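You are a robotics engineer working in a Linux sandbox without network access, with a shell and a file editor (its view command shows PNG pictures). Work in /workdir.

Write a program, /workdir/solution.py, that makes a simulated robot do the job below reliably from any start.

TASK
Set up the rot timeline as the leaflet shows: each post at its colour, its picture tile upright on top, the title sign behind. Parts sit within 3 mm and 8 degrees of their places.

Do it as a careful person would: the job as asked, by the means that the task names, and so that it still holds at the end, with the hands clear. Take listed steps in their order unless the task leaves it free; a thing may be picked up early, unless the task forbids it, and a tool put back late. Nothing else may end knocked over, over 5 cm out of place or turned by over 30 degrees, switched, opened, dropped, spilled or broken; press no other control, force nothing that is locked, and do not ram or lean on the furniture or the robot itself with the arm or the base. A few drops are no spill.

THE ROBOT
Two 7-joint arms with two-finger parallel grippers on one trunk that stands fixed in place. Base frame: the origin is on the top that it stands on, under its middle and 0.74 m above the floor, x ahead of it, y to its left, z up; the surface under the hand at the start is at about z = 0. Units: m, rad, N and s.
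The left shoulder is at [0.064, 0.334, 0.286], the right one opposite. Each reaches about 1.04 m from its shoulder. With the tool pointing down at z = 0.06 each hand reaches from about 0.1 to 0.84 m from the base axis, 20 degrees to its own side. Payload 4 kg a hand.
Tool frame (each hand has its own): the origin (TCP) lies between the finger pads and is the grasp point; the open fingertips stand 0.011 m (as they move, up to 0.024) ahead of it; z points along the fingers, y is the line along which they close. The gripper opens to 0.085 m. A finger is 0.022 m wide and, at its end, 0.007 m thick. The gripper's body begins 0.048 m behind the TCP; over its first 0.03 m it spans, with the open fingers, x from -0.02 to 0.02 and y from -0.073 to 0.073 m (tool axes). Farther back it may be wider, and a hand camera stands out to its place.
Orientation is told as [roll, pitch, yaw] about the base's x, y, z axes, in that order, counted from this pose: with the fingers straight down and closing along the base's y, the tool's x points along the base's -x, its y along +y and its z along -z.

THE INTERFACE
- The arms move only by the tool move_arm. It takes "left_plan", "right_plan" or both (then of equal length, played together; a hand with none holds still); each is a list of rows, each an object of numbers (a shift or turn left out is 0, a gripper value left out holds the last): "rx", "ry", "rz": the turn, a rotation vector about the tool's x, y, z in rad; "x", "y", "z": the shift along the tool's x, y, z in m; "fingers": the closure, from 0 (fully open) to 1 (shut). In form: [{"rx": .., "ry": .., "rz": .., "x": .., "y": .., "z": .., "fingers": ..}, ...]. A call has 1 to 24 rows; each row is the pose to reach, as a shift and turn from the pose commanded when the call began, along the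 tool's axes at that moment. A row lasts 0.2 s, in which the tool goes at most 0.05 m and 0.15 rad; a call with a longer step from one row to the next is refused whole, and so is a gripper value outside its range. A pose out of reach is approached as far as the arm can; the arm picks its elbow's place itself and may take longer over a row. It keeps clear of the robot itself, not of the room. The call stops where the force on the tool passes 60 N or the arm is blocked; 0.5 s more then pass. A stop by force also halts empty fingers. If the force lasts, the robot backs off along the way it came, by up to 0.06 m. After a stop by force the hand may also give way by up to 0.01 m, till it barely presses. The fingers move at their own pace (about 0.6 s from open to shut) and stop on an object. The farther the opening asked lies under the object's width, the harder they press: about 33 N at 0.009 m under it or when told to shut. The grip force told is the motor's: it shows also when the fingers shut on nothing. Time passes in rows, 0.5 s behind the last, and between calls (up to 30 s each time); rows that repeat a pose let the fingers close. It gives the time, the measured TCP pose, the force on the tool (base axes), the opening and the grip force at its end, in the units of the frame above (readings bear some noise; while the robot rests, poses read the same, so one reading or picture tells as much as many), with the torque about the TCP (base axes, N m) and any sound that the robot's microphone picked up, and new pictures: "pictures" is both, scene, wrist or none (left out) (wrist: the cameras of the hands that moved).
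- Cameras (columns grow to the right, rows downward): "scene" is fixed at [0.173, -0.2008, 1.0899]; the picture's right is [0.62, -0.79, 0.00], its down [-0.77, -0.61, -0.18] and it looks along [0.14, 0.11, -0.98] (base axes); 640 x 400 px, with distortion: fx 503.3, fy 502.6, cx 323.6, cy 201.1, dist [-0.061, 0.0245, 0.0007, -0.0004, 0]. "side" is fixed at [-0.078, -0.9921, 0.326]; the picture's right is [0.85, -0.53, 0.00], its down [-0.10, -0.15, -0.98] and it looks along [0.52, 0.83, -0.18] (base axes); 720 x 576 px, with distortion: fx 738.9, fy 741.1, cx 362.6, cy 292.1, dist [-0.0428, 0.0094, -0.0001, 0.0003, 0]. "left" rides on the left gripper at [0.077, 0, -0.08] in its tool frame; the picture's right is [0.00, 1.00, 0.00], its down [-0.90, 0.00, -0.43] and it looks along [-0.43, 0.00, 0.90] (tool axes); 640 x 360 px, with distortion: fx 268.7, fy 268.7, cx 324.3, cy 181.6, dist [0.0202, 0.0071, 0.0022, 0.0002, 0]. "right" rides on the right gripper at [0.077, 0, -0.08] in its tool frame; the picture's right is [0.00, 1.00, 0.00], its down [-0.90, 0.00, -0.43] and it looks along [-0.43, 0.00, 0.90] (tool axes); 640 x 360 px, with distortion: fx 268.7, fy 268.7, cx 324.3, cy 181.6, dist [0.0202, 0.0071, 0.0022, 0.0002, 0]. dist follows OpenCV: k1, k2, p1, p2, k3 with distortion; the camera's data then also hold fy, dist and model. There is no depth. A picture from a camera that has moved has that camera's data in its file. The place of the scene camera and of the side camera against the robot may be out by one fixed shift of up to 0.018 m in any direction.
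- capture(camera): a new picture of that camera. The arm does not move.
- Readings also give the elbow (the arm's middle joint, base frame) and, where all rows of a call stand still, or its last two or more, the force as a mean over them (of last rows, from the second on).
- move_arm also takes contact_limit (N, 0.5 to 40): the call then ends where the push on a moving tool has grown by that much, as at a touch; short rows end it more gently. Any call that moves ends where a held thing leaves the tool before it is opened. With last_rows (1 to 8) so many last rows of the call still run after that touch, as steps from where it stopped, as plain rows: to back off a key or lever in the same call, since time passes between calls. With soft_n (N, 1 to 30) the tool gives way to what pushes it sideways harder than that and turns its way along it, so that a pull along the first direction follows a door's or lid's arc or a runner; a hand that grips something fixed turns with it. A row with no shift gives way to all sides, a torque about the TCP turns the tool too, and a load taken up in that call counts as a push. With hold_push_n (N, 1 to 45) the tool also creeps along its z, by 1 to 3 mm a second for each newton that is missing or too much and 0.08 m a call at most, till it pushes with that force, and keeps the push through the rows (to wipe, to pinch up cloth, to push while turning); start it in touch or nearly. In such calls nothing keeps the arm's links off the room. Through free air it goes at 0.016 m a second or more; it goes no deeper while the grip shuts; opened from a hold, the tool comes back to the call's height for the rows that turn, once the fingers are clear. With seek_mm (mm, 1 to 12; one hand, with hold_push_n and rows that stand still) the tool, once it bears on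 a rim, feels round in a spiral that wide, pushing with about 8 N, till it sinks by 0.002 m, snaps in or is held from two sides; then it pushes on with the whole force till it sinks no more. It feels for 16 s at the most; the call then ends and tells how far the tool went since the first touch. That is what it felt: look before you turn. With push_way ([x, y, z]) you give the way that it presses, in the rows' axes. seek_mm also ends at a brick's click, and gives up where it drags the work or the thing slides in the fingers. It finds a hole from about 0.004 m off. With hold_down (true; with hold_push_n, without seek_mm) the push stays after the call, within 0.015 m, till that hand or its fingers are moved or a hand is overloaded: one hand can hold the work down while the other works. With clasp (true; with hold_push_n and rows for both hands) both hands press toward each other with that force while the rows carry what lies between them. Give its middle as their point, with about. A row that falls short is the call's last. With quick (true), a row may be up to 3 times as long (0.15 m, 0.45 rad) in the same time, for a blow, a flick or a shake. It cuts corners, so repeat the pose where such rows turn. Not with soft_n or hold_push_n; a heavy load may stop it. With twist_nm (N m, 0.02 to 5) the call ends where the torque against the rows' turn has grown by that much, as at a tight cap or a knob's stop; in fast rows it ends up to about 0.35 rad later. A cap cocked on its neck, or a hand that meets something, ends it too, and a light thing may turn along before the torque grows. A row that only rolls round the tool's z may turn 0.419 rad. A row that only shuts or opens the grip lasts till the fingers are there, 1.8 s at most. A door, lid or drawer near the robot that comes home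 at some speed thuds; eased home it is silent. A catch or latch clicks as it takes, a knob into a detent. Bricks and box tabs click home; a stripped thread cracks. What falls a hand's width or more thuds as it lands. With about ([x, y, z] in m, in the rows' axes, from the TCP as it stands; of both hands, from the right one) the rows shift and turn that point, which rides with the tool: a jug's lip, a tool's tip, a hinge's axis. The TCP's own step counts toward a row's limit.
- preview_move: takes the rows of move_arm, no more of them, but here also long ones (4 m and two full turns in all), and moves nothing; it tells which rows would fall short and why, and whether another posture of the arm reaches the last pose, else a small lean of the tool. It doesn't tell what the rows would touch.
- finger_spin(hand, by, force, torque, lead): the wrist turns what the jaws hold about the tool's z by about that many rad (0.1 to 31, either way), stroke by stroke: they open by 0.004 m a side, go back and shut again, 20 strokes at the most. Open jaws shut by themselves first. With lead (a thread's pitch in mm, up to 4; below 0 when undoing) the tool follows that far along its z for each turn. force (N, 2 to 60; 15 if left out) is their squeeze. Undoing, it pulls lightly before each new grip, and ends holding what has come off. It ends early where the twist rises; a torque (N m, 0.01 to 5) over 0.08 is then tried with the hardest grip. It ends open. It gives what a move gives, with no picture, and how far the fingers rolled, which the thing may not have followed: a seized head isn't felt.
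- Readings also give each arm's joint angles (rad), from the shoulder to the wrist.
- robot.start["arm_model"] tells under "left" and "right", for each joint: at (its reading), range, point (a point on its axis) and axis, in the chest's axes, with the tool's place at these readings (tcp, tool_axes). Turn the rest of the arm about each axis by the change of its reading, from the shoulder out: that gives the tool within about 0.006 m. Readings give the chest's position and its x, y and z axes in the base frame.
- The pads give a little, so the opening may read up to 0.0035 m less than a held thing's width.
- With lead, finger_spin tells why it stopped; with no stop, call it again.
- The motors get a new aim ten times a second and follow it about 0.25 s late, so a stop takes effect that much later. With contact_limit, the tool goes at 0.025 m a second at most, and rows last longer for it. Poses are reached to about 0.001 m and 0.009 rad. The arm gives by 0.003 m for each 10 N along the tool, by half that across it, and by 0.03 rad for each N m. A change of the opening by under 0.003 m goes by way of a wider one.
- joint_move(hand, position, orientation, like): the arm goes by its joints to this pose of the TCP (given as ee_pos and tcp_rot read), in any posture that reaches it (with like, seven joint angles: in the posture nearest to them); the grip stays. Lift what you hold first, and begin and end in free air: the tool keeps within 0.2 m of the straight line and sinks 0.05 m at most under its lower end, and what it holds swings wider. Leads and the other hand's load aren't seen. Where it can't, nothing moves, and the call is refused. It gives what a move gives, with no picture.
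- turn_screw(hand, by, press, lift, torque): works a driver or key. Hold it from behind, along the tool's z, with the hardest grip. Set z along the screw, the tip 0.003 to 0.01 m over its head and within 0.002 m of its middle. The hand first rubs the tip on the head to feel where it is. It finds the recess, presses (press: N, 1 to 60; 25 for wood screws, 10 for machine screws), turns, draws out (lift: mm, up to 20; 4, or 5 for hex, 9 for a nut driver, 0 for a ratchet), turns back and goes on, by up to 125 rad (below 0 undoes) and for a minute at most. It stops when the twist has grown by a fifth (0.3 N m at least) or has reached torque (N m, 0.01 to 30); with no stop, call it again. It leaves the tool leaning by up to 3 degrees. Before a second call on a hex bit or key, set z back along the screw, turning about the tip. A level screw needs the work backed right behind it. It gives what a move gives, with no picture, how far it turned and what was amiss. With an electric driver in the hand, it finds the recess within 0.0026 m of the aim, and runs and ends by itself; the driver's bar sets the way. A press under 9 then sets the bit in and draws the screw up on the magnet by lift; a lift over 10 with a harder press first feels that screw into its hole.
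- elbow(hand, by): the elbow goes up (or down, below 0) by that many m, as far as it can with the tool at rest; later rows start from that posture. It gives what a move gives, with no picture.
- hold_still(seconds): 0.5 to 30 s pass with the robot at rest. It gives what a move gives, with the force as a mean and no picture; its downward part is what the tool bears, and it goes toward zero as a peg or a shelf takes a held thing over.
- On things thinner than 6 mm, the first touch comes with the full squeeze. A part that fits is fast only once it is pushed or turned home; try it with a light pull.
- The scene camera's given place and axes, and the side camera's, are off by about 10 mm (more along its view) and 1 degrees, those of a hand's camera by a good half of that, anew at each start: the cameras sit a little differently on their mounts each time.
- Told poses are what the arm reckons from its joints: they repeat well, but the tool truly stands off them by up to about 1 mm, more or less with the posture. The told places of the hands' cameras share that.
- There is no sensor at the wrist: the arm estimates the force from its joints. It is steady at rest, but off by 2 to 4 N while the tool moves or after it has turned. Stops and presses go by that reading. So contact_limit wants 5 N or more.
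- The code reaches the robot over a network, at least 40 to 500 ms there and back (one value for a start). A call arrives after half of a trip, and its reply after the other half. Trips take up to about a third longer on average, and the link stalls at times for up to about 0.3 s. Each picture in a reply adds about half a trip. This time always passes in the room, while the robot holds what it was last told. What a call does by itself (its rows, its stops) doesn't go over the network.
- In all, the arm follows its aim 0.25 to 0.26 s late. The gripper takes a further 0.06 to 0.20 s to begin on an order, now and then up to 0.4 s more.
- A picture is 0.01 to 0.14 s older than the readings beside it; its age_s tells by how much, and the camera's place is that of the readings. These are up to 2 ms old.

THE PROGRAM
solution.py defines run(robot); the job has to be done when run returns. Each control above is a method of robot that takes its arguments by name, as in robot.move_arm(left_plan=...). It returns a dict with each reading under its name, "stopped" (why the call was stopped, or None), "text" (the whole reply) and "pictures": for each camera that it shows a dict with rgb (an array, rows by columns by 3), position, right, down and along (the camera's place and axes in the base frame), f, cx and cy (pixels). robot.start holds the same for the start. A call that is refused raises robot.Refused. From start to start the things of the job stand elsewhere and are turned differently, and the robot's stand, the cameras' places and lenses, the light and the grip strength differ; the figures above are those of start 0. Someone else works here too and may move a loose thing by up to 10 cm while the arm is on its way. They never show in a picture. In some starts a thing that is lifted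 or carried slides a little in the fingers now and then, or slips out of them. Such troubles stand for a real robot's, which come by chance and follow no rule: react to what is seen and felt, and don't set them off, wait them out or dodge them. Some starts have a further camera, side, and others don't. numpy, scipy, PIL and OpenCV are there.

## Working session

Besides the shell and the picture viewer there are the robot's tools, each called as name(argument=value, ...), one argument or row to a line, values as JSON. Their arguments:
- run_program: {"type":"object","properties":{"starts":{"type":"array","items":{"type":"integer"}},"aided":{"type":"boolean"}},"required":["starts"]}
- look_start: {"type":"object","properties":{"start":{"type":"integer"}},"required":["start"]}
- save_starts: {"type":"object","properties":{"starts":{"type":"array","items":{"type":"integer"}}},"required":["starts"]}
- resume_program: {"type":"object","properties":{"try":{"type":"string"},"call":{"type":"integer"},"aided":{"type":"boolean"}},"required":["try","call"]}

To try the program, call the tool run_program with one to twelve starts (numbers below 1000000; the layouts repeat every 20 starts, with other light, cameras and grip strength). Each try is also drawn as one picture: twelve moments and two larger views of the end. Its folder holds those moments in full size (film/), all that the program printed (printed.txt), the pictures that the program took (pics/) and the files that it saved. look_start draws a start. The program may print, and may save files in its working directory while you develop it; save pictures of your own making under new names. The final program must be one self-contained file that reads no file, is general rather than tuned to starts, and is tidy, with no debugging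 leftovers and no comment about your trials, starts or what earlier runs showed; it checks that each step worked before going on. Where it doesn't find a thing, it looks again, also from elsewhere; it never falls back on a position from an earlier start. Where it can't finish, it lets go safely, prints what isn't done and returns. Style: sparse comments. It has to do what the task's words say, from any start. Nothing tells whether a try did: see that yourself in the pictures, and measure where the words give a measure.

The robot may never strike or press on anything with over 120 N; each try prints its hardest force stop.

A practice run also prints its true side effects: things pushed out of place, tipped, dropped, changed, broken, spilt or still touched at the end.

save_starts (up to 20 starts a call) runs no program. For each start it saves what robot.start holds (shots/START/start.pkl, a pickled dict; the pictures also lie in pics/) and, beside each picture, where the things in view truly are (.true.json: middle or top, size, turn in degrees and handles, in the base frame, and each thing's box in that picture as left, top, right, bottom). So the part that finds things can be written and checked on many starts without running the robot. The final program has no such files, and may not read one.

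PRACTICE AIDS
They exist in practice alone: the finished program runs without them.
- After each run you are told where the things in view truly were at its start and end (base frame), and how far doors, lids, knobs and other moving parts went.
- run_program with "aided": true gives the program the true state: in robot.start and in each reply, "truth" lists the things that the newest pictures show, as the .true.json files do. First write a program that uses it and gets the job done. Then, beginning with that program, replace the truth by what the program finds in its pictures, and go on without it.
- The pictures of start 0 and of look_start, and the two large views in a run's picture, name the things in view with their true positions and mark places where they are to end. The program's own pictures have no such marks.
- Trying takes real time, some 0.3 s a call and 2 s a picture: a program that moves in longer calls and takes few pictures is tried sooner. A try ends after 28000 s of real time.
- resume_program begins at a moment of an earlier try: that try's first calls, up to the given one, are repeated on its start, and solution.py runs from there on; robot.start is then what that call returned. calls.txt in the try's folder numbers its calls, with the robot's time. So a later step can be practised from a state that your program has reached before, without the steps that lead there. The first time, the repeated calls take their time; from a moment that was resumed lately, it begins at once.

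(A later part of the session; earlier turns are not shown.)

```bash
cd /workdir && cat src/b_vision.py
```

```text
# ---------------------------------------------------------------- vision

class View:
    """A picture with its camera's pose and lens."""

    def __init__(self, picture, mount=np.eye(4), hand=None, gains=1):
        self.image = cv2.GaussianBlur(np.float32(picture['rgb'] * gains), (0, 0), 0.7)
        self.told = axes(picture['right'], picture['down'], picture['along'], 1000 * np.array(picture['position']))
        self.pose, self.hand = self.told @ mount, hand
        self.focus = np.array([picture['f'], picture.get('fy', picture['f'])])
        self.centre = np.array([picture['cx'], picture['cy']])
        self.lens = picture.get('dist', np.zeros(5))

    def project(self, points, pose=None):
        q = apply(inv(self.pose if pose is None else pose), points)
        x, y = np.moveaxis(q[..., :2] / np.maximum(q[..., 2:], 1), -1, 0)
        k1, k2, p1, p2, k3 = self.lens
        r = np.minimum(x * x + y * y, 3)
        g = 1 + r * (k1 + r * (k2 + r * k3))
        return np.stack([x * g + 2 * p1 * x * y + p2 * (r + 2 * x * x),
                         y * g + p1 * (r + 2 * y * y) + 2 * p2 * x * y], -1) * self.focus + self.centre

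    def sample(self, pixels, image=None, border=cv2.BORDER_CONSTANT):
        return cv2.remap(self.image if image is None else image, pixels.astype(np.float32), None,
                         cv2.INTER_LINEAR, borderMode=border)

    def sees(self, points, bodies):
        pixels = self.project(points)
        seen = ((pixels > 5) & (pixels < np.array(self.image.shape[1::-1]) - 6)).all(1)
        for body in bodies:
            seen &= ~body.hides(self.pose[:3, 3], points, -0.15)
        if self.hand is not None:
            seen &= ~self.hand.hides(self.pose[:3, 3], points, 0.8)
        return seen

    def cover(self, bodies):
        """The pixels that these bodies take up."""
        mask = np.zeros(self.image.shape[:2], np.uint8)
        for box in (box for body in bodies for box in apply(body.pose, body.corners())):
            if apply(inv(self.pose), box)[:, 2].min() > 5:
                cv2.fillConvexPoly(mask, cv2.convexHull(np.int32(np.rint(self.project(box)))), 1)
        return cv2.dilate(mask, np.ones((5, 5), np.uint8)) > 0

    def tint(self, part):
        """How much each pixel has of the part's colour, from 0 to 1."""
        def chroma(rgb):
            r, g, b = np.moveaxis(rgb, -1, 0)
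            return (r - (g + b) / 2 + 0.866j * (g - b)) / (r + g + b + 80)

        ratio = chroma(self.image) / chroma(PAINTS[part.index])
        tint = np.minimum(np.abs(ratio), 1) * np.exp(-(np.angle(ratio, True) / HUE_SPREADS[part.index]) ** 2)
        return np.clip((tint - 0.3) / 0.45, 0, 1)


def edge_profiles(view, body, others, nudges, offsets):
    """Edge strength across each visible outline point, how each nudge of the body moves that point, and its weight."""
    seen = view.sees(apply(body.pose, body.points), [body, *others])
    points, ways = body.points[seen], body.ways[seen]
    pixels = view.project(apply(body.pose, points))
    along = view.project(apply(body.pose, points + ways)) - pixels
    scale = norm(along, axis=1)
    along /= scale[:, None] + 1e-9
    across = along[:, ::-1] * [-1, 1]
    apart = pixels[None] - pixels[:, None]
    side, ahead = np.abs((apart * across[:, None]).sum(2)), np.abs((apart * along[:, None]).sum(2))
    beside = (side < 2.8) & (ahead < 5) & (np.abs(along @ along.T) > 0.9)
    weights = body.weights[seen] * scale ** 0.3 / np.maximum(1, beside @ (scale * body.spacing / 10))
    weights /= 1 + 3 * (beside & (side > 0.8)).any(1)
    clear = scale > 0.15
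    if not clear.any():
        return np.zeros((0, len(offsets))), np.zeros((0, len(nudges))), np.zeros(0)
    points, pixels, along, across = points[clear], pixels[clear], along[clear], across[clear]
    line = pixels[:, None] + offsets[:, None] * across[:, None]
    colour = np.mean([view.sample(line + k * along[:, None], border=cv2.BORDER_REPLICATE)
                      for k in (-1.5, -0.5, 0.5, 1.5)], 0)
    change = 4 * gaussian_filter1d(colour, 2, axis=1, order=1)
    darker = ((view.project(apply(body.pose, points + body.darker[seen][clear])) - pixels) * across).sum(1)
    strength = norm(change, axis=2) * (change.sum(2) * darker[:, None] < 1e-3)
    slopes = ((view.project(apply(body.pose @ nudges, points)) - pixels) * across).sum(2).T
    return strength, slopes, weights[clear]


def align(views, body, others, shift, turn, pivot=(0, 0, 0)):
    """Moves a body onto its edges in the views, from a pose known to about shift (mm) and turn (degrees)
    along its own axes. Returns the share of its outline that was found."""
    start, total = body.pose @ at(*pivot), np.zeros(6)
    sigma = np.r_[np.broadcast_to(shift, 3), np.broadcast_to(turn, 3) * DEG]
    steps = np.diag(sigma) / 100
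    nudges = at(*pivot) @ frame(steps[:, :3], steps[:, 3:]) @ inv(at(*pivot))
    for span in (24, 24, 4, 4):
        offsets = np.arange(-span, span + 0.1, 0.25)
        profiles = [edge_profiles(view, body, others, nudges, offsets) for view in views]
        strength, slopes, weights = map(np.concatenate, zip(*profiles))
        if len(slopes) < 8:
            return 0
        slopes, rows, move = 100 * slopes, np.arange(len(slopes)), np.zeros(6)
        floor = 1.5 + 1.5 * np.percentile(strength[strength > 0], 25)
        if span > 4:
            merit = np.maximum(strength - gaussian_filter1d(strength, 8, axis=1), 0)
            merit = merit / (merit + floor / 2)
            moves, spread = np.zeros((1, 6)), 1.3
            for blur, keep in ((5, 200), (4, 100), (3, 50), (3, 25), (3, 25), (2, 12), (2, 1)):
                scatter = RNG.normal(size=(2000, 6)) * RNG.choice([spread, 1.5], (2000, 6), p=[0.85, 0.15])
                moves = np.vstack([moves, moves[RNG.integers(len(moves), size=2000)] + scatter])
                cells = np.clip(np.rint(4 * (moves @ slopes.T + span)), 0, 8 * span).astype(int)
                score = 10 * gaussian_filter1d(merit, blur, axis=1)[rows, cells] @ weights
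                score -= 0.5 * ((total + moves) ** 2).sum(1)
                moves, spread = moves[np.argsort(-score)[:keep]], spread / 2
            move = moves[0]
        for _ in range(6):
            near = np.abs(offsets - (slopes @ move)[:, None])[:, 1:-1] < 2
            a, b, c = strength[:, :-2], strength[:, 1:-1], strength[:, 2:]
            peaks = b * (near & (b >= a) & (b > c))
            k = peaks.argmax(1)
            a, b, c = a[rows, k], b[rows, k], c[rows, k]
            edge = offsets[k + 1] + np.clip((a - c) / (8 * np.minimum(a - 2 * b + c, -1e-6)), -0.2, 0.2)
            miss = edge - slopes @ move
            found = peaks[rows, k] > floor
            weight = 12 * weights * found * b ** 2 / (b ** 2 + 9 * floor ** 2) / (1 + (miss / 0.5) ** 2)
            move = np.linalg.solve((slopes.T * weight) @ slopes + np.eye(6), (slopes.T * weight) @ edge - total)
        total += move
        body.pose = start @ frame((total * sigma)[:3], (total * sigma)[3:]) @ inv(at(*pivot))
    return np.average(found & (np.abs(miss) < 0.9), weights=weights)


def sheet(across, along):
    """A grid of points in the plane z = 0."""
    x, y = np.meshgrid(across, along, indexing='ij')
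    return np.stack([x, y, 0 * x], -1)


def top_view(view, pose, half, cell):
    """The plane of a pose as if seen from above, out to half its size either way."""
    return view.sample(view.project(apply(pose, sheet(*[np.arange(-h, h + 1, cell) for h in half]))))


def spot(view, pattern, half, cell, near, reach, yaws):
    """Best match of a top view within reach of a pose: (score, pose)."""
    opponent = np.float32([[1, -1, 0], [0.5, 0.5, -1], [0.15, 0.15, 0.15]]).T
    reach, best = cell * (reach // cell), (-1, near)
    for yaw in yaws:
        pose = near @ spun(z=yaw * DEG)
        seen = top_view(view, pose, np.add(half, reach), cell)
        match = cv2.matchTemplate(seen @ opponent, pattern @ opponent, cv2.TM_CCOEFF_NORMED)
        _, score, _, (j, i) = cv2.minMaxLoc(match)
        if score > best[0]:
            best = (score, pose @ at(cell * i - reach, cell * j - reach))
    return best


def spot_base(view, near, reach, yaws, cell):
    """Best match of the base's coloured strip and holes within reach of a pose: (score, pose)."""
    grid = sheet(np.arange(-42, 43, cell), np.arange(-174, 175, cell))
    pattern = np.full(grid.shape, BROWN, np.float32)
    inks = [(225, 215, 200)] + [(55, 30, 12)] * 6 + list(PAINTS) + [(55, 30, 12)]
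    for (low, high), ink in zip([block(LABEL_X, 0, 26, 336, 0, 0)] + BASE_MARKS, inks):
        pattern[((grid[..., :2] >= low[:2]) & (grid[..., :2] <= high[:2])).all(2)] = ink
    pattern = cv2.GaussianBlur(pattern, (0, 0), 0.8)
    score, pose = spot(view, pattern, (42, 174), cell, near @ at(z=BASE_TOP), reach, yaws)
    return score, pose @ at(z=-BASE_TOP)


def hand_eye(views, sightings):
    """The camera's mount and the base's pose that agree with the base as each view shows it."""
    points = outline(BASE_MARKS, 8)[0]
    seen = [v.sees(apply(pose, points), []) for v, pose in zip(views, sightings)]
    pixels = [v.project(apply(pose, points[k])) for v, pose, k in zip(views, sightings, seen)]

    def unpack(x):
        return frame(x[:3], x[3:6] * DEG), frame((x[6], x[7], 0), (0, 0, x[8] * DEG))

    def misses(x):
        mount, pose = unpack(x)
        return np.concatenate([(v.project(apply(pose, points[k]), v.told @ mount) - p).ravel()
                               for v, p, k in zip(views, pixels, seen)] + [x[:3] / 6, x[3:6]])

    fit = least_squares(misses, np.r_[np.zeros(6), sightings[0][:2, 3], turn_of(sightings[0])[2] / DEG])
    return (*unpack(fit.x), np.sqrt(np.mean(fit.fun ** 2)))


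def balance(view, base):
    """Channel gains that give the labels on the base their own colours, but for a white sheen."""
    spots = sheet([-9, 9], np.arange(-20, 21, 4))
    labels = [base @ at(LABEL_X, y, LABEL_TOP) for y in STATIONS]
    seen = np.median([view.sample(view.project(apply(label, spots))) for label in labels], (1, 2))
    return least_squares(lambda x: (seen * x[:3] - x[3] - PAINTS).ravel(), [1, 1, 1, 0]).x[:3]


class Evidence:
    """Rates poses of a part, up to 1, by how well its colour ends where it should in some views."""

    def __init__(self, part, views, lookalikes=(), screens=()):
        self.part, self.views, self.maps = part, views, []
        self.blur = 2.5 if part.kind == 'post' else 1
        for view in views:
            layers, free = view.image, ~view.cover([view.hand])
            if part.kind == 'post':
                layers = view.tint(part) * (1 - 0.8 * view.cover(lookalikes))
                free &= ~view.cover(screens) | (layers > 0.5)
            self.maps.append(np.float32(np.dstack([layers, free])))

    def contrast(self, on, off):
        if self.part.kind == 'post':
            return (on - off)[..., 0]
        taken = 1 - (on + 5) / (off + 5)
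        size = taken @ INKS[self.part.index]
        return np.clip(size / 0.6, 0, 1) * np.exp(30 * (size / (norm(taken, axis=2) + 1e-6) - 1))

    def rate(self, poses, blur=0.3):
        maps, scores = [cv2.GaussianBlur(m, (0, 0), blur) for m in self.maps], []
        for chunk in np.array_split(poses, len(poses) // 2000 + 1):
            total = seen = 0
            for view, layers in zip(self.views, maps):
                *pair, weights = self.part.probes(chunk, view.pose[:3, 3])
                on, off = (view.sample(view.project(points), layers) for points in pair)
                weights = weights * on[..., -1] * off[..., -1]
                total += (weights * self.contrast(on[..., :-1], off[..., :-1])).mean(1)
                seen += weights.mean(1)
            scores.append(total / np.maximum(seen, 0.2 * len(self.views)))
        return np.concatenate(scores)

    def climb(self, poses, shift, turn):
        """The best pose near these ones, and its score; shift and turn are the first round's scatter."""
        middle = at(z=self.part.tall / 2)
        for scale in 0.7 ** np.arange(6):
            noise = scale * RNG.normal(size=(2, 1500, 3))
            tries = poses[RNG.integers(len(poses), size=1500)] @ middle @ frame(shift * noise[0], turn * DEG * noise[1])
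            poses = np.concatenate([poses, tries @ inv(middle)])
            scores = self.rate(poses, 0.3 + self.blur * scale)
            poses = poses[np.argsort(-scores)[:max(5, int(40 * scale ** 2))]]
        return poses[0], scores.max()

    def guesses(self, poses, apart, count):
        """A few distinct poses that fit well, with their scores, the best first."""
        poses, finds = poses[np.argsort(-self.rate(poses, 0.3 + self.blur))[:2000]], []
        lever = 0 if self.part.kind == 'tile' else self.part.tall / 2
        while len(poses) and len(finds) < count:
            off = inv(poses[0]) @ poses
            near = (norm((poses - poses[0]) @ [0, 0, self.part.tall / 2, 1], axis=1)
                    + lever * norm(off[:, :3, 2] - [0, 0, 1], axis=1) + 20 * norm(off[:, 1:3, 0], axis=1)) < apart
            finds.append(self.climb(poses[near][:40], 3, 7))
            poses = poses[~near]
        return sorted(finds, key=lambda find: -find[1])


def resting_poses(part, centre, reach, supports, count):
    """Random ways for a part to lie, stand or lean on the supports round a point."""
    ways = Rotation.from_rotvec(np.pi / 2 * np.array([(0, 1, 0), (0, 1, 0), (1, 0, 0), (0, 0, 0)]))
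    leans = RNG.normal(size=(count, 3)) * RNG.choice([0, 0, 0, 0.25, 0.25, 1.5], (count, 1))
    turns = (Rotation.from_rotvec(leans) * ways[RNG.integers(4, size=count)]).as_rotvec()
    places = np.c_[centre[:2] + RNG.uniform(-reach, reach, (count, 2)), np.zeros(count)]
    poses = frame(places, RNG.uniform(-np.pi, np.pi, (count, 1)) * [0, 0, 1]) @ frame(0 * turns, turns)
    poses = poses @ at(z=-part.tall / 2)
    span = np.arange(-reach - 100, reach + 100, 2.0)
    ground = np.max([body.height(centre[:2] + sheet(span, span)[..., :2]) for body in supports], 0)
    faces = [(x, 0, part.tall / 2) for x in (-part.thick / 2, part.thick / 2)]
    points = apply(poses, np.r_[part.corners().reshape(-1, 3), faces])
    i, j = np.moveaxis(np.rint((points[..., :2] - centre[:2] - span[0]) / 2).astype(int), -1, 0)
    poses[:, 2, 3] += (ground[i, j] - points[..., 2]).max(1)
    return poses


def tile_picture(view, pose, others):
    """The drawing on the face that a tile turns to the camera, rid of light and shade; NaN where it is hidden."""
    if apply(inv(pose), view.pose[None, :3, 3])[0, 0] > 0:
        pose = pose @ spun(z=np.pi)
    run = np.arange(-14.0, 14.1)
    points = apply(pose @ at(-1.5, 0, 20) @ spun(y=-np.pi / 2), sheet(run, run))
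    seen = view.sees(points.reshape(-1, 3), others).reshape(len(run), len(run), 1)
    layers = np.dstack([np.log(view.sample(view.project(points)) + 10), seen]) * seen
    fine, coarse = (cv2.GaussianBlur(layers, (0, 0), blur, borderType=cv2.BORDER_CONSTANT) + 1e-6 for blur in (1, 3))
    detail = fine[..., :3] / fine[..., 3:] - coarse[..., :3] / coarse[..., 3:]
    return np.where(seen, detail / np.hypot(norm(detail, axis=2, keepdims=True), 0.1), np.nan)


def likeness(a, b):
    both = ~np.isnan(a + b).any(2)
    if both.sum() < 200:
        return 0
    a, b = a[both] - a[both].mean(0), b[both] - b[both].mean(0)
    return (a * b).sum() / (norm(a) * norm(b) + 1e-9)
```

```bash
cd /workdir && cat src/c_arm.py
```

```text
# ---------------------------------------------------------------- arms

DOWN = spun(y=np.pi)
CEILING = 245
OVERRUN = 90  # how far a hand goes on before it stops for a part that has slipped out


def pointing(yaw, x, y, z):
    return at(x, y, z) @ spun(z=yaw * DEG) @ DOWN


def raised(pose, z):
    return at(z=z - pose[2, 3]) @ pose


class Arm:
    def __init__(self, robot, side):
        self.robot, self.side, self.sign = robot, side, 1 if side == 'left' else -1
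        self.shoulder = np.array([60, 330 * self.sign, 286])
        self.rest = self.mirrored(90, 290, 570, 220)
        self.mount, self.gains = np.eye(4), 1
        self.pose = self.held = self.grip = self.span = None
        self.read(robot.start)

    def mirrored(self, yaw, x, y, z):
        """A pose given for the left hand, as this hand would take it."""
        return pointing(yaw * self.sign, x, y * self.sign, z)

    def read(self, reply):
        before, turn = self.pose, Rotation.from_euler('xyz', reply[self.side + '_tcp_rot']).as_rotvec()
        self.pose = frame(1000 * np.array(reply[self.side + '_ee_pos']), turn) @ DOWN
        self.width = 1000 * reply[self.side + '_opening']
        self.joints = reply[self.side + '_joint angles']
        self.elbow = 1000 * np.array(reply[self.side + '_elbow']) - self.shoulder
        if self.held:
            part = self.held
            part.pose = self.pose @ self.grip
            if self.width < 0.6 * self.span or 'left the tool' in (reply['stopped'] or ''):
                self.held, part.lost = None, True
                back = (before - self.pose)[:3, 3]
                part.pose = at(*back * min(1, OVERRUN / (norm(back) + 1))) @ part.pose
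                raise Trouble(f'the {part.name} slipped out')
        return reply

    def body(self):
        return hand_body(self.width, self.pose)

    def look(self):
        picture = self.robot.capture(camera=self.side)['pictures'][self.side]
        return View(picture, self.mount, self.body(), self.gains)

    def wrist(self, pose):
        return (pose @ at(z=-309.5))[:3, 3] - self.shoulder

    def attitude(self, pose):
        """The tool's lean from straight down, its yaw, and how far that turns the last joint from its middle."""
        axis = np.cross([0, 0, -1], pose[:3, 2])
        lean = axis / (norm(axis) + 1e-9) * np.arctan2(norm(axis), -pose[2, 2])
        middle = np.pi + np.arctan2(*self.wrist(pose)[1::-1])
        twist = wrap(turn_of(frame(turn=-lean) @ pose @ DOWN)[2] - middle)
        return lean, middle + twist, twist

    def strain(self, pose):
        return abs(self.attitude(pose)[2] + 0.8 * self.sign)

    def bend(self, pose):
        """The angle between forearm and tool with the elbow up."""
        wrist = self.wrist(pose)
        out = wrist / norm(wrist)
        up = np.cross(np.cross(out, [0, 0, 1]), out)
        angle = np.arccos(np.clip((wrist @ wrist + 314 ** 2 - 421 ** 2) / (628 * norm(wrist)), -1, 1))
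        return np.arccos((np.cos(angle) * out - np.sin(angle) * up / norm(up)) @ pose[:3, 2])

    def reaches(self, pose, spare=0):
        wrist = self.wrist(pose)
        return (245 + spare < norm(wrist) < 700 and wrist[0] > 70 + 3 * spare and self.bend(pose) < 2
                and abs(self.attitude(pose)[2]) < (150 - spare) * DEG)

    def lifted(self, pose, z):
        """The pose raised to a height, or as far towards it as the wrist bends."""
        steps = (raised(pose, height) for height in np.arange(z, pose[2, 3], -6))
        return next((step for step in steps if self.bend(step) < 2), pose)

    def path(self, start, goal, step):
        (lean, yaw, _), (last_lean, last_yaw, _) = self.attitude(start), self.attitude(goal)
        swing = wrap(last_yaw - yaw) if abs(wrap(last_yaw - yaw)) < 0.3 else last_yaw - yaw
        way = goal[:3, 3] - start[:3, 3]
        count = int(max(norm(way) / step, (norm(last_lean - lean) + abs(swing)) / 0.13)) + 1
        t = np.arange(1, count + 1)[:, None] / count
        return (frame(start[:3, 3] + t * way, lean + t * (last_lean - lean))
                @ frame(0 * t * way, (yaw + t * swing) * [0, 0, 1]) @ DOWN)

    def play(self, rows, **options):
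        return self.read(self.robot.move_arm(**{self.side + '_plan': rows}, **options))['stopped']

    def go(self, goal, step=35, touch=None, turning=True, **options):
        """Moves straight to a pose. With touch (N) it ends at a contact, and tells whether there was one."""
        if touch:
            options['contact_limit'] = touch
        for _ in range(6):
            steps = inv(self.pose) @ self.path(self.pose, goal, step)
            rows = np.c_[steps[:, :3, 3] / 1000, turn_of(steps) * turning][:24].tolist()
            stopped = self.play([dict(zip(('x', 'y', 'z', 'rx', 'ry', 'rz'), row)) for row in rows], **options)
            if stopped and 'left the tool' in stopped:
                continue
            if stopped and touch:
                return True
            if stopped:
                raise Trouble(f'the {self.side} arm was stopped: {stopped}')
            if len(steps) <= 24:
                return False

    def move(self, goal):
        for _ in range(4):
            off = inv(self.pose) @ goal
            if norm(off[:3, 3]) < 2.5 and norm(turn_of(off)) < 0.04:
                return
            self.go(goal)
            self.raise_elbow()
        raise OutOfReach(f'the {self.side} arm falls short')

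    def shift(self, way, step=20, touch=None):
        return self.go(at(*way) @ self.pose, step, touch, turning=False)

    def wipe(self, way, force):
        self.go(at(*way) @ self.pose, 3, turning=False, hold_push_n=force, push_way=(-self.pose[2, :3]).tolist())

    def open(self, width):
        self.play([{'fingers': 1 - min(width, 85) / 85}])

    def raise_elbow(self):
        aside = np.cross(self.wrist(self.pose), [0, 0, 1])
        if abs(self.elbow @ aside) > 130 * norm(aside):
            self.read(self.robot.elbow(hand=self.side, by=0.3))

    def wound_up(self):
        return (np.abs(self.joints)[[0, 2, 4]] > [2.3, 1.6, 1.9]).any() or self.joints[5] < -0.8

    def unfold(self):
        """Brings the arm into its elbow-up posture, out on its own side."""
        x, y, z = self.pose[:3, 3]
        self.go(pointing(self.attitude(self.pose)[1] / DEG, x, y, np.clip(z, CEILING, 280)))
        self.shift((min(330 - x, 0), 0, 0), 35)
        for out in (330, 350, 330, 370, 330, 350):
            place = np.array([310, out * self.sign, CEILING])
            self.shift(place - self.pose[:3, 3], 35)
            self.read(self.robot.elbow(hand=self.side, by=0.3))
            with suppress(self.robot.Refused):
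                self.read(self.robot.joint_move(
                    hand=self.side, position=(place / 1000).tolist(), orientation=[0, 0, self.sign * np.pi / 2],
                    like=[0, 0, 0, 2.2, 0, 0.94, np.pi / 2]))
                break
        self.go(raised(self.rest, CEILING))
        self.go(self.rest)
```

```bash
cd /workdir && sed -n 1,420p src/d_job.py
```

```text
# ---------------------------------------------------------------- the job

LANE = 110
NUDGES = [(0, 0), (0, 0), (0, 0.8), (0, -0.8), (0.8, 0), (-0.8, 0), (0.8, 0.8), (-0.8, -0.8), (-0.8, 0.8), (0.8, -0.8),
          (0, 1.7), (0, -1.7), (1.7, 0), (-1.7, 0), (0, 2.6), (0, -2.6)]
SHOWS = 0.2  # the least rating of a part that is really there
TRIES = 8


def top_grips(part, aside=0):
    """Tool poses, in the part's frame, that hold its two faces from above."""
    height = part.tall + {'post': 2, 'tile': 1, 'sign': -26}[part.kind]
    return [pointing(yaw, 0, aside, height) for yaw in (90, 270)]


def other_grips(part):
    """(use, tool pose in the part's frame, width held) for a part that does not stand upright."""
    x, y, z = np.eye(3)

    def grip(point, way, closing, span, deep):
        for side in (closing, -closing):
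            yield axes(np.cross(side, way), side, way, np.array(point) + way * (deep - fingertips(span))), span

    grips = []
    for s in (1, -1):
        if part.kind == 'tile':
            grips += [('pass', *g) for g in grip((0, 0, 20), s * x, y, 40, 1.2)]
            grips += [('lay', *g) for g in grip((0, 0, 20), s * x, z, 40, 1.2)]
            grips += [('lay', *g) for way in (y, z) for g in grip((0, 0, 20), s * way, x, 3, -4)]
        if part.kind == 'post':
            for height in np.arange(part.tall - 38, 9, -14):
                grips += [('pass', *g) for g in grip((0, 0, height), s * x, y, 14, 5)]
                grips += [('lay', *g) for g in grip((0, 0, height), s * y, x, 14, 5)]
            grips += [('lay', *g) for g in grip((0, 0, part.tall - 8), s * x, y, 48, 5)]
            grips += [('lay', *g) for g in grip((0, 14 * s, part.tall - 8), -s * y, x, 14, 8)]
            grips += [('lay', *g) for g in grip((0, 0, 0), z, (x if s > 0 else y), 14, 20)]
    return grips


class Job:
    def __init__(self, robot):
        self.robot = robot
        self.left, self.right = self.arms = Arm(robot, 'left'), Arm(robot, 'right')
        self.active = self.right
        self.posts = [Part('post', i) for i in range(6)]
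        self.tiles = [Part('tile', i) for i in range(6)]
        self.sign = Part('sign')
        self.parts = self.posts + self.tiles + [self.sign]
        self.base, self.board, self.leaflet = Body(BASE, None, BASE_MARKS), Body(TABLE + BOARD + CLEATS), Body(LEAFLET)
        self.fixtures = [self.board, self.base, self.leaflet, Body(MAST, at())]
        self.spotted, self.pattern, self.unsure, self.upset, self.stuck = None, None, [], False, False

    # -------- what is where

    def known(self, left_out=None):
        return [p for p in self.parts if p.pose is not None and not p.lost and p is not left_out]

    def around(self, left_out=None):
        return [body for body in self.fixtures if body is not left_out] + self.known(left_out)

    def on_board(self, pose):
        return (inv(self.board.pose) @ pose)[:3, 3]

    def seat(self, part):
        if part.kind == 'post':
            return self.base.pose @ at(0, STATIONS[part.index], BASE_TOP - part.depth)
        if part.kind == 'sign':
            return self.base.pose @ at(*SIGN_SLOT, BASE_TOP - part.depth)
        post = self.posts[part.index]
        return self.facing(post.pose) @ at(z=post.tall - part.depth)

    def facing(self, pose):
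        """Of a part's two like ways round, the one that agrees with the base."""
        return pose if pose[:3, 0] @ self.base.pose[:3, 0] > 0 else pose @ spun(z=np.pi)

    def sits(self, part, within):
        middle = at(z=part.tall / 2)
        off = inv(self.seat(part) @ middle) @ self.facing(part.pose) @ middle
        return norm(off[:3, 3]) < within and norm(turn_of(off)) < 7 * DEG

    def guesses(self, part, views, point, reach, apart):
        """Likely poses of a loose part within reach of a point, with their scores."""
        others = self.known(part)
        label = Body([BASE_MARKS[6 + part.index]], self.base.pose)
        twins = [p for p in others if p.index == part.index or (p is self.sign and part.index == 5)]
        poses = np.concatenate([resting_poses(part, point, reach, self.fixtures[:2], 40000 + 600 * int(reach)),
                                resting_poses(part, point, reach, self.fixtures[:2] + others, 20000)])
        poses = poses[np.all([norm((poses - p.pose) @ [0, 0, p.tall / 2, 1], axis=1) > 12 for p in others], 0)]
        finds = Evidence(part, views, [label] + twins, others).guesses(poses, apart, 8)
        return [find for find in finds if min(part.gap(body, find[0])[0] for body in others + self.fixtures) > -6]

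    # -------- moving clear of things

    def other(self, arm):
        return self.right if arm is self.left else self.left

    def clearance(self, arm, poses, width, bodies, sagging=False):
        hand = hand_body(width)
        gaps = [hand.gap(body, poses).min() for body in bodies]
        if arm.held:
            poses = at(z=-sagging * arm.held.slack) @ poses @ arm.grip
            gaps += [arm.held.gap(body, poses).min() for body in bodies]
        return min(gaps)

    def leg(self, arm, start, end):
        """The two poses raised to the lowest height at which the way between them is clear, or None."""
        bodies = self.around(arm.held) + self.unsure + [self.other(arm).body()]
        for z in [*np.arange(max(start[2, 3], end[2, 3]), CEILING, 6), CEILING]:
            ends = arm.lifted(start, z), arm.lifted(end, z)
            if self.clearance(arm, np.r_[ends[:1], arm.path(*ends, 8)], arm.width, bodies, True) > 6:
                return ends

    def route(self, arm, goal, via=()):
        """Poses that lead to a goal by some points on the board, or else by the open lane; None if no way is clear."""
        def over(point, pose):
            return at(*((self.board.pose @ at(*point))[:3, 3] - pose[:3, 3])) @ pose

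        for stops in ([over(point, goal) for point in via],
                      [over((LANE, self.on_board(pose)[1]), goal) for pose in (arm.pose, goal)],
                      [over((LANE, 0), pose) for pose in (arm.pose, goal)]):
            route = [arm.pose]
            for stop in stops + [goal]:
                route += self.leg(arm, route[-1], stop) or ()
            if len(route) == 2 * len(stops) + 3:
                return route[1:] + [goal]

    def travel(self, arm, goal, via=()):
        route = self.route(arm, goal, via)
        if not route:
            raise Trouble(f'no clear way for the {arm.side} hand')
        for pose in route:
            arm.move(pose)

    def park(self, arm):
        def away():
            return norm((arm.pose - arm.rest)[:3, 3]) > 20

        if away() and not arm.wound_up():
            with suppress(Trouble):
                self.travel(arm, arm.rest)
        if away() or arm.wound_up():
            arm.unfold()

    def use(self, arm):
        self.park(self.other(arm))
        if arm.wound_up() and not arm.held:
            arm.unfold()
        self.active = arm
        return arm

    def arm_for(self, point):
        across = self.on_board(at(*point))[1]
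        return self.active if abs(across) < 180 else self.left if across > 0 else self.right

    def watch(self, arm, point, yaw, distance, aside=(0, 0)):
        """A picture of a point from above, as near as the things round it allow."""
        self.use(arm)
        x, y, z = self.on_board(at(*point)) + [*aside, 0]
        wish = self.board.pose @ pointing(yaw * arm.sign, x, y, z) @ at(0.22 * distance - 77, 0, 80 - distance)
        wish = raised(wish, min(wish[2, 3], CEILING))
        retreat = self.board.pose @ at(LANE, self.on_board(wish)[1], CEILING)
        for share in np.linspace(0, 1, 26):
            goal = at(*(share * (retreat - wish)[:3, 3])) @ wish
            twist = arm.attitude(goal)[2]
            goal = goal @ spun(z=twist - np.clip(twist, -2.3, 2.3))
            column = np.array([raised(goal, z) for z in np.linspace(goal[2, 3], CEILING, 6)])
            if arm.reaches(goal, 20) and self.clearance(arm, column, arm.width, self.around() + self.unsure) > 10:
                break
        with suppress(OutOfReach):
            self.travel(arm, goal)
        return arm.look()

    def circle(self, point, distance):
        """Pictures of a point from four sides."""
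        arm, out = self.use(self.arm_for(point)), 0.5 * min(distance, 250)
        arm.open(10)
        return [self.watch(arm, point, yaw, distance, aside) for yaw, aside in
                ((90, (-out, 0)), (90, (out, 0)), (180, (0, out)), (180, (0, -out)))]

    # -------- getting to know the table

    def place_kit(self, pose):
        """Takes the board to be at this pose, with all that stands on it."""
        for part in self.parts:
            if part.pose is not None:
                part.pose = pose @ inv(self.board.pose) @ part.pose
        self.base.pose = self.board.pose = pose

    def scene(self):
        return View(self.robot.capture(camera='scene')['pictures']['scene'])

    def find_base(self):
        scene = self.scene()
        score, pose = spot_base(scene, at(350), 400, range(-90, 91, 3), 4)
        if score > 0.6:
            self.spotted = spot_base(scene, pose, 10, range(-3, 4), 2)[1] @ BOARD_MIDDLE
            self.pattern = top_view(scene, self.spotted, BOARD_HALF, 3)
        for arm, y in ((self.left, 200), (self.left, 0), (self.right, 200)):
            if score > 0.6:
                break
            arm.go(arm.mirrored(180, 300, y, CEILING))
            score, pose = spot_base(arm.look(), at(300, y * arm.sign), 300, range(-90, 91, 3), 4)
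            arm.go(arm.rest)
        if score <= 0.6:
            raise Trouble('the base is not to be seen')
        self.place_kit(pose)
        self.leaflet.pose = pose

    def follow_kit(self):
        """Looks whether the board has been moved, and measures it anew if so."""
        if self.spotted is None:
            return
        for arm in self.arms:
            if not arm.held:
                self.park(arm)
        score, pose = spot(self.scene(), self.pattern, BOARD_HALF, 3, self.spotted, 120, range(-20, 21))
        before, move = self.board.pose, inv(self.spotted) @ pose
        if score < 0.42 or (norm(move[:3, 3]) < 5 and norm(turn_of(move)) < 0.5 * DEG):
            return
        self.place_kit(before @ BOARD_MIDDLE @ move @ inv(BOARD_MIDDLE))
        views = [self.watch(self.active, (self.base.pose @ at(0, y))[:3, 3], 90, 320, (-30, 0)) for y in (80, -80)]
        if align(views, self.base, self.known(), (4, 4, 0.1), (0.01, 0.01, 1.5)) > 0.5:
            self.spotted, before = pose, self.base.pose
        self.place_kit(before)

    def calibrate(self, arm):
        """Finds how the hand's camera sits, and the base's exact pose, from three sides."""
        for height in (170, 190, 210):
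            views, sightings = [], []
            for yaw, x, y in ((90, 20, 110), (90, 20, -60), (180, 0, 0)):
                self.use(arm).move(self.board.pose @ arm.mirrored(yaw, x, y, height))
                view = arm.look()
                base = Body(BASE, spot_base(view, self.base.pose, 50, range(-5, 6), 2)[1], BASE_MARKS)
                align([view], base, [], (3, 3, 7), 1, (0, 0, BASE_TOP))
                if align([view], base, [], 2, 0.5, (0, 0, BASE_TOP)) > 0.6:
                    views.append(view)
                    sightings.append(base.pose)
            if len(views) == 3:
                mount, pose, miss = hand_eye(views, sightings)
                if miss < 1:
                    views[2].pose = views[2].told @ mount
                    arm.mount, arm.gains = mount, arm.gains * balance(views[2], pose)
                    self.base.pose = self.board.pose = self.leaflet.pose = pose
                    return
        raise Trouble(f'the {arm.side} camera does not make out the base')

    def survey(self, arm, parts, sites, stops):
        """Tells which part stands at which site of a rack."""
        views = []
        for stop in stops:
            self.travel(self.use(arm), self.board.pose @ arm.mirrored(90, *stop))
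            views.append(arm.look())
        sites = np.array([self.board.pose @ at(*site) for site in sites])
        poses = np.concatenate(sites[:, None] @ frame(RNG.normal(size=(60, 3)) * [1, 1, 0.5]))
        scores = np.array([[Evidence(part, [view]).rate(poses) for view in views] for part in parts])
        scores = scores.reshape(len(parts), len(views), len(sites), -1).max((1, 3))
        for i, j in zip(*linear_sum_assignment(-scores)):
            parts[i].pose = sites[j]

    def begin(self):
        for arm in (self.right, self.left):
            arm.unfold()
            arm.open(18)
        self.find_base()
        self.calibrate(self.right)
        self.sign.pose = self.board.pose @ at(*SIGN_SITE)
        self.survey(self.right, self.tiles, TILE_SITES,
                    [(125, 300, 130), (125, 400, 130), (40, 400, 130), (40, 300, 130)])
        self.calibrate(self.left)
        self.survey(self.left, self.posts, POST_SITES, [(85, 300, 200), (85, 380, 200)])

    # -------- looking at a part

    def turn_upright(self, part, views):
        """Of the four ways that a tile can be turned in its plane, takes the one that its picture shows.
        False if it plainly shows another picture."""
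        others = self.around(part)
        views = [v for v in views if abs(apply(inv(part.pose), v.pose[None, :3, 3])[0, 0]) > 30]
        if part.picture is None:
            if views and part.pose[2, 2] > 0.98:
                part.picture = tile_picture(views[0], part.pose, others)
            return True
        turns = [part.pose @ at(z=20) @ spun(x=k * np.pi / 2) @ at(z=-20) for k in range(4)]
        scores = np.array([[likeness(part.picture, tile_picture(v, turn, others)) for v in views] for turn in turns])
        part.pose = turns[scores.sum(1).argmax()]
        return not scores.any() or scores.max() > 0.4

    def sight(self, part):
        """Measures an upright part where it is thought to be, from a second side if need be; False if not there."""
        before = part.pose = self.facing(part.pose)
        arm, side = self.arm_for(part.point(0)), -1 if self.on_board(before)[0] > 85 else 1
        distance, looks = {'post': (125, [[0], [40]]), 'tile': (125, [[65], [-65]]),
                           'sign': (170, [[60, -60], [90, -40]])}[part.kind]
        for asides in looks:
            views = [self.watch(arm, part.point(part.tall), 90, distance, (side * x, 0)) for x in asides]
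            share = align(views, part, self.around(part), (1.5, 1.5, 1), (1, 2.5, 1), (0, 0, 5))
            rating = Evidence(part, views).rate(part.pose[None])[0]
            if share > 0.5 and share + rating > 0.85:
                if part.kind == 'tile':
                    self.turn_upright(part, views)
                return True
            part.pose = before
        return False

    def examine(self, part, point):
        """Measures a part that lies near a point in any attitude; False if it is not there."""
        others, pivot = self.around(part), (0, 0, part.tall / 2)
        views, fits = self.circle(point, 120 + part.tall), []
        for part.pose, score in self.guesses(part, views, point, 15 + part.tall / 3, 20):
            if score > SHOWS:
                align(views, part, others, 2, 4, pivot)
                fits.append((align(views, part, others, 1, 2, pivot), score, part.pose))
        if not fits:
            return False
        share, _, pose = max(fits, key=lambda fit: fit[0] + fit[1] / 2)
        if share < 0.56:
            return False
        part.pose = levelled(pose, pivot)
        return part.kind != 'tile' or self.turn_upright(part, views)

    def search(self, part, last):
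        points = apply(self.board.pose, sheet([0, 130], np.arange(-375, 376, 150)).reshape(-1, 3))
        for point in [last, *points[np.argsort(norm(points - last, axis=1))]]:
            point = np.r_[point[:2], 20]
            for pose, score in self.guesses(part, self.circle(point, 190 + part.tall), point, 110, 50)[:2]:
                if score > SHOWS and self.examine(part, (pose @ at(z=part.tall / 2))[:3, 3]):
                    return True

    def find(self, part):
        """Searches for a part, first where it was last known; the hands keep above all that it may take up."""
        part.lost = self.upset = True
        space = [block(70, 0, 420, 920, 0, BASE_TOP + part.tall)]
        if part.kind == 'tile':
            space += [block(0, y, 30, 60, 0, 16 + post.tall + part.tall) for y, post in zip(STATIONS, self.posts)]
        self.unsure = [Body(space, self.board.pose)]
        last = inv(self.board.pose) @ part.pose
        try:
            self.follow_kit()
            self.unsure[0].pose = self.board.pose
            part.lost = not self.search(part, part.point(part.tall / 2))
        finally:
            self.unsure = []
            if part.lost:
                part.pose = self.board.pose @ last
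        if part.lost:
            raise Impasse(f'the {part.name} is not to be found')

    def locate(self, part):
        if part.lost or part.pose[2, 2] < 0.98 or not self.sight(part):
            part.done = False
            self.find(part)

    # -------- handling

    def choose_grip(self, part):
        """The best way to take a part as it is now, if any: (arm, use, tool pose, grip, width held, opening)."""
        grips = [('place', grip, part.thick) for aside in (0, -13, 13) for grip in top_grips(part, aside)]
        grips += other_grips(part)
        choices = []
        for (use, grip, span), arm in itertools.product(grips, self.arms):
            swings = [(a, 0) for a in (10, -10, 20, -20, 40, -40) if use != 'place']
            leans = [(0, a) for a in (0.6, 1.3, 2.4) if use == 'place']
            for swing, lean in [(0, 0)] + leans + swings:
                tips = at(z=fingertips(span) - 3)
                turned = grip @ tips @ spun(y=swing * DEG) @ inv(tips) @ at(z=-abs(swing) / 8)
                tool = at(*part.point(0)) @ spun(y=lean * DEG) @ at(*-part.point(0)) @ part.pose @ turned
                slant = norm(arm.attitude(tool)[0]) / DEG
                good_for = 'lay' if swing else use
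                if slant > 55 or not (arm.reaches(tool) and arm.reaches(tool @ at(z=-part.standoff))):
                    continue
                missed = sum(norm((tool - miss)[:3, 3]) < 5 and abs(tool[:3, 1] @ miss[:3, 1]) > 0.9
                             for miss in part.misses)
                for spare in (16, 8):
                    way_in = tool @ frame(np.linspace(0, part.standoff, 6)[:, None] * [0, 0, -1])
                    ground = min(self.clearance(arm, way_in, span + spare + more, self.fixtures) for more in (0, 5))
                    room = self.clearance(arm, way_in, span + spare, self.known(part))
                    cost = ({'place': 0, 'pass': 60, 'lay': 150}[good_for] + slant + abs(swing) + 2 * lean
                            + 30 * (arm is not self.active) + 5 * arm.strain(tool) + abs(spare - 16 + 8 * (span == 40))
                            + 4 * max(0, 4 - room) + 20 * max(0, -ground) + 2 * abs(grip[1, 3])
                            + 60 * missed + RNG.uniform(0, 10) * part.failures)
                    if room > (0.5 if use == 'place' else part.berth()) and ground > -2:
                        choices.append((cost, arm, good_for, tool, inv(turned), span, span + spare))
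        return choices and min(choices, key=lambda choice: choice[0])[1:]

    def seize(self, arm, part, tool, grip, span):
        """Closes the fingers on a part and checks that they hold it."""
        arm.open(0)
        if abs(arm.width - span) > 1 + span / 10:
            arm.open(span + 16)
            raise Trouble(f'the grip on the {part.name} is not right')
        off = inv(arm.pose) @ tool
        arm.held, arm.span = part, span
        arm.grip = frame(off[:3, 3] * [1, 0, 1], turn_of(off) * [0, 1, 0]) @ grip

    def let_go(self, arm, spare=12):
        """Lets the part come to rest between slack fingers, then opens them and draws back."""
        part, arm.held = arm.held, None
        arm.open(arm.span + 3.2)
        self.robot.hold_still(seconds=1)
        arm.open(arm.span + spare)
        arm.shift(-part.standoff * arm.pose[:3, 2])

    def grasp(self, part, arm, tool, grip, span, opening):
        by_edges = part.kind == 'tile' and span == part.wide
        self.use(arm).open(opening)
        self.travel(arm, tool @ at(z=-part.standoff))
        for ahead, step in ((-10, 4), (-5, 3)) if by_edges else ((-3, 4), (0, 3)):
            if arm.go(tool @ at(z=ahead), step, touch=10):
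                break
        else:
            if by_edges:
                arm.go(tool @ at(z=6), 1, touch=5, turning=False)
        x, y, z = (inv(tool) @ arm.pose)[:3, 3]
        if norm([x, y, min(z, 0)]) > 4:
            raise Trouble(f'the hand met something on its way to the {part.name}')
        self.seize(arm, part, tool @ at(z=min(z, 1) * by_edges), grip, span)

    def drag(self, part):
```

```bash
cd /workdir && sed -n '421,$p' src/d_job.py
```

```text
        """Draws a part that no grip suits into the open, pressing on it with the shut fingertips."""
        middle, heights = part.point(part.tall / 2), apply(part.pose, part.corners())[..., 2]
        arm, others, choices = self.arm_for(middle), self.around(part), []
        room = Body([block(0, 0, 70, 70, 4, 60), block(0, 0, 200, 200, 60, 300)])
        half = np.ptp(part.boxes[-1], axis=0) / 2
        for heading in range(0, 360, 30):
            way = (self.board.pose @ spun(z=heading * DEG))[:3, 0]
            slides = frame(np.outer([10, 25, 50], way) + [0, 0, 2])
            if min(part.gap(body, slides @ part.pose).min() for body in others) < -1:
                continue
            end = at(*(middle + 50 * way)[:2], heights.min())
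            merit = min(room.gap(body, end)[0] for body in others) - norm(self.on_board(end)[:2] - [LANE, 0]) / 10
            ahead, above = (half / (np.abs([way, (0, 0, 1)] @ part.pose[:3, :3]) + 1e-6)).min(1)
            for yaw, lean, out in itertools.product(range(0, 360, 45), (0, 15, 30), (0, min(ahead / 2 + 4, 12))):
                tips = frame(middle + out * way + [0, 0, above + 3], np.cross([0, 0, lean * DEG], way))
                tool = tips @ pointing(yaw, 0, 0, fingertips(0))
                sweep = np.r_[slides @ tool, tool @ frame(np.outer([0, 20, 40, 60], [0, 0, -1]))]
                if (all(map(arm.reaches, sweep)) and self.clearance(arm, sweep, 0, self.known(part)) > part.berth()
                        and self.clearance(arm, sweep, 0, self.fixtures) > -1):
                    cost = lean + out + 5 * arm.strain(tool) - 2 * merit + RNG.uniform(0, 4) * part.failures
                    choices.append((cost, tool, 50 * way))
        if not choices:
            raise Impasse(f'the {part.name} is hemmed in')
        _, tool, way = min(choices, key=lambda choice: choice[0])
        self.use(arm).open(0)
        self.travel(arm, tool @ at(z=-45))
        arm.go(tool @ at(z=10), 2, touch=5)
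        part.pose, part.lost = at(*way) @ part.pose, True
        arm.wipe(way, 6)
        arm.shift(-40 * arm.pose[:3, 2])

    def hand_over(self, giver):
        """Passes a part that was lifted lying down to the other hand, which takes it by its top."""
        part, taker = giver.held, self.other(giver)
        across = np.array([0, -giver.sign, 0])
        way, up = (across - [0, 0, 1]) / 2 ** 0.5, (across + [0, 0, 1]) / 2 ** 0.5
        own = inv(giver.grip)[:3, 2] * [1, 1, 0]
        own /= norm(own)
        pose = (self.board.pose @ axes(way, up, np.cross(way, up), (LANE + 20, 0, 120))
                @ inv(axes(own, (0, 0, 1), np.cross(own, (0, 0, 1)), (0, 0, part.tall))))
        self.travel(giver, pose @ inv(giver.grip))
        grip = min(top_grips(part), key=lambda g: abs(taker.attitude(part.pose @ g)[2]))
        tool = part.pose @ grip
        taker.open(part.thick + 16)
        self.travel(taker, tool @ at(z=-60))
        giver.open(0)
        if taker.go(tool @ at(z=-4), 4, touch=8) or taker.go(tool, 3, touch=8):
            raise Trouble(f'the hands met while passing the {part.name}')
        self.seize(taker, part, tool, inv(grip), part.thick)
        self.let_go(giver, 14)
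        giver.shift(-20 * giver.pose[:3, 2])
        return self.use(taker)

    def lay_down(self, arm):
        """Puts a part on the open board, as flat as the grip allows, for a better grip."""
        part = arm.held
        tool_way, face = inv(arm.grip)[:3, 2], np.array([1.0, 0, 0])
        face *= 1 if face @ tool_way > 0 else -1
        apart = np.arccos(np.clip(face @ tool_way, -1, 1))
        axis = np.cross(tool_way, face)
        down = Rotation.from_rotvec(axis / (norm(axis) + 1e-9) * min(apart, 40 * DEG)).apply(tool_way)
        tilted = frame(turn=Rotation.align_vectors([[0, 0, -1]], [down])[0].as_rotvec()) @ at(z=-part.tall / 2)
        choices = []
        for yaw, y in itertools.product(range(0, 360, 30), (0, 80, -80)):
            pose = self.board.pose @ at(LANE + 15, y) @ spun(z=yaw * DEG) @ tilted
            pose = at(z=BOARD_TOP + 12 - apply(pose, part.corners())[..., 2].min()) @ pose
            tool = pose @ inv(arm.grip)
            leaves = arm.reaches(raised(tool @ at(z=-part.standoff), 180))
            if leaves and arm.reaches(tool) and self.clearance(arm, tool, arm.width, self.around(part)) > 4:
                choices.append((abs(y) / 100 + abs(pose[0, 2]) + arm.strain(tool) / 10, tool))
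        for _, tool in sorted(choices, key=lambda choice: choice[0]):
            if self.route(arm, tool):
                with suppress(OutOfReach):
                    self.travel(arm, tool)
                break
        self.put_down(arm)

    def put_down(self, arm):
        part = arm.held
        arm.shift((0, 0, -3 - apply(part.pose, part.corners())[..., 2].min()), 2, touch=5)
        part.lost = True
        self.let_go(arm, 30)

    def carry(self, arm, hover):
        """Takes the held part along the open lane to a pose, whichever way round is easier for the arm."""
        part = arm.held
        arm.grip = min((arm.grip, arm.grip @ spun(z=np.pi)), key=lambda grip: arm.strain(hover @ inv(grip)))
        tool = hover @ inv(arm.grip) @ at(x=-40 * (part.kind == 'tile'))
        here, there = self.on_board(arm.pose)[1], self.on_board(tool)[1]
        lane = 85 if abs(here) > 200 and part is not self.sign else LANE
        self.travel(arm, tool, [(lane, here), (LANE, there)] if abs(here - there) > 60 else ())

    def aim(self, arm):
        """Brings the held part near its seat and measures both there; False if the seat is not seen."""
        part = arm.held
        self.carry(arm, self.seat(part) @ (at(24, 0, part.depth + 15) if part is self.sign else at(z=part.depth + 26)))
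        view = arm.look()
        slide = {'post': (0.4, 4), 'tile': (0.4, 0.3), 'sign': (1.5, 8)}[part.kind]
        align([view], part, [], (0.5, *slide), (0.25, 0.3, 0.2), (0, 0, part.tall - 10))
        arm.grip = inv(arm.pose) @ part.pose
        if part.kind == 'tile':
            holder = self.posts[part.index]
            mark = Part('post', part.index)
            shift, turn, pivot = (1, 1, 0.5), (0.3, 0.3, 1.5), (0, 0, holder.tall)
        else:
            holder = self.base
            mark = Body(BASE, None, BASE_MARKS[-1:] if part is self.sign else BASE_MARKS)
            shift, turn, pivot = (1.5, 1.5, 0.6), (0.1, 0.1, 0.3), (0, self.on_board(part.pose)[1], BASE_TOP)
        mark.pose = holder.pose
        share = align([view], mark, self.around(holder), shift, turn, pivot)
        if share > 0.6:
            holder.pose = mark.pose
        return share > 0.45

    def lower(self, arm, rim, depth):
        """Lowers the held part until it touches; tells how far its foot then is under the rim."""
        part = arm.held
        for height, step in ((8, 4), (4, 4), (-depth - 4, 1.5)):
            if arm.go(rim @ at(z=height) @ inv(arm.grip), step, touch=6, turning=height > 0):
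                break
        return rim[2, 3] - part.pose[2, 3]

    def sink(self, arm, seat, depth):
        """Sets the held part into an opening, feeling round for it if need be, and lets go; False if it won't go in."""
        part = arm.held
        rim = frame((seat @ at(z=depth))[:3, 3], turn_of(seat) * [0, 0, 1])
        self.travel(arm, rim @ at(z=9 + part.slack) @ inv(arm.grip))
        for attempt, (x, y) in enumerate(NUDGES):
            sunk = self.lower(arm, rim @ at(x, y), depth)
            if sunk > (9 if part is self.sign and attempt == 0 else 3.5):
                if sunk < depth - 1.5:
                    arm.shift((0, 0, sunk - depth - 3), 1.5, touch=10)
                part.pose = raised(part.pose, seat[2, 3])
                self.let_go(arm)
                return True
            arm.shift((0, 0, 12 + 8 * (attempt == 0)))
            if attempt == 0:
                # A touch beside the opening tells how far the part has slid in the fingers.
                arm.shift(-(4.5 if part.kind == 'tile' else 8) * rim[:3, 0])
                arm.shift((0, 0, -24), 1.5, touch=7)
                arm.grip = inv(arm.pose) @ raised(part.pose, rim[2, 3])
                arm.shift((0, 0, 12))
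        return False

    def insert(self, arm):
        part = arm.held
        for _ in range(2):
            if self.aim(arm) and self.sink(arm, self.seat(part), part.depth):
                return
            self.follow_kit()
        if part.kind == 'tile':
            self.posts[part.index].done = False
        raise Trouble(f'the {part.name} does not go in')

    def put_back(self, arm):
        """Frees the hand: the sign goes back into its rack, anything else onto the board."""
        arm.shift((0, 0, np.clip(CEILING - arm.pose[2, 3], 0, 15)))
        if arm.held is self.sign:
            site = self.board.pose @ at(*SIGN_SITE)
            self.carry(self.use(arm), site @ at(z=55))
            self.sink(arm, site, SIGN_RACK_TOP - SIGN_SITE[2])
        if arm.held:
            self.lay_down(self.use(arm))

    def withdraw(self):
        """After a step that failed, draws the hands back and puts down what they hold."""
        if not self.stuck:
            return
        for arm in sorted(self.arms, key=lambda arm: arm.held is not None):
            if arm.held:
                self.put_back(arm)
            elif arm.pose[2, 3] < 190:
                arm.shift(-50 * arm.pose[:3, 2])
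        self.stuck = False

    def bring(self, part):
        """Takes a part one step nearer to sitting in its seat."""
        choice = len(part.misses) < 3 and self.choose_grip(part)
        if not choice and not part.put_off:
            raise Impasse(f'the {part.name} has to wait for more room')
        if not choice:
            part.misses = []
            self.drag(part)
            return
        arm, use, *how = choice
        part.misses.append(how[0])
        seated = use == 'place' and norm((part.pose - self.seat(part))[:3, 3]) < 2.5
        self.grasp(part, arm, *how)
        if seated:
            arm.go(raised(self.seat(part), part.pose[2, 3]) @ inv(arm.grip), 1)
        else:
            arm.shift((0, 0, 18 + part.slack), 8)
        part.misses = []
        if seated:
            self.let_go(arm)
        elif use == 'lay':
            self.lay_down(arm)
        else:
            self.insert(self.hand_over(arm) if use == 'pass' else arm)

    def set_up(self, part):
        """Brings a part to its seat and sees that it sits there; of a part that is done, sees that it still stands."""
        for tries_left in range(TRIES, -1, -1):
            try:
                self.withdraw()
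                self.locate(part)
                if part.kind == 'tile' and not self.posts[part.index].done:
                    return
                # The tall sign can lean far in its slot, so it is worth setting straight more often.
                within = 1.9 if part is self.sign and tries_left > 1 else 2.5
                part.done = self.sits(part, within + 0.7 * part.done)
                if part.done or not tries_left or part.failures > 2 * TRIES:
                    return
                self.bring(part)
            except (Trouble, self.robot.Refused) as trouble:
                print(trouble)
                self.stuck = self.upset = True
                part.failures += 1
                if isinstance(trouble, Impasse):
                    part.put_off += 1
                    return

    def build(self):
        """Sets up the posts, the tiles and the sign in turn. Looks over what stands after an upset and at the end."""
        for _ in range(9):
            groups = [[part for part in group if not part.done] for group in (self.posts, self.tiles, [self.sign])]
            self.upset = sum(groups, []) == [self.sign]
            for part in next(filter(None, groups), []):
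                self.set_up(part)
            for part in self.parts if self.upset else []:
                if part.done and not (part.kind == 'post' and self.tiles[part.index].done):
                    self.set_up(part)

    def finish(self):
        for _ in range(3):
            try:
                self.withdraw()
                for arm in self.arms:
                    self.park(arm)
                return
            except (Trouble, self.robot.Refused) as trouble:
                print(trouble)
                self.stuck = True
        for arm in self.arms:
            if arm.held:
                self.put_down(arm)


def run(robot):
    job = Job(robot)
    try:
        job.begin()
        job.build()
    except (Trouble, robot.Refused) as trouble:
        print(trouble)
    job.finish()
    missing = [part.name for part in job.parts if not part.done]
    print('not done: ' + ', '.join(missing) if missing else 'the timeline is set up')
```

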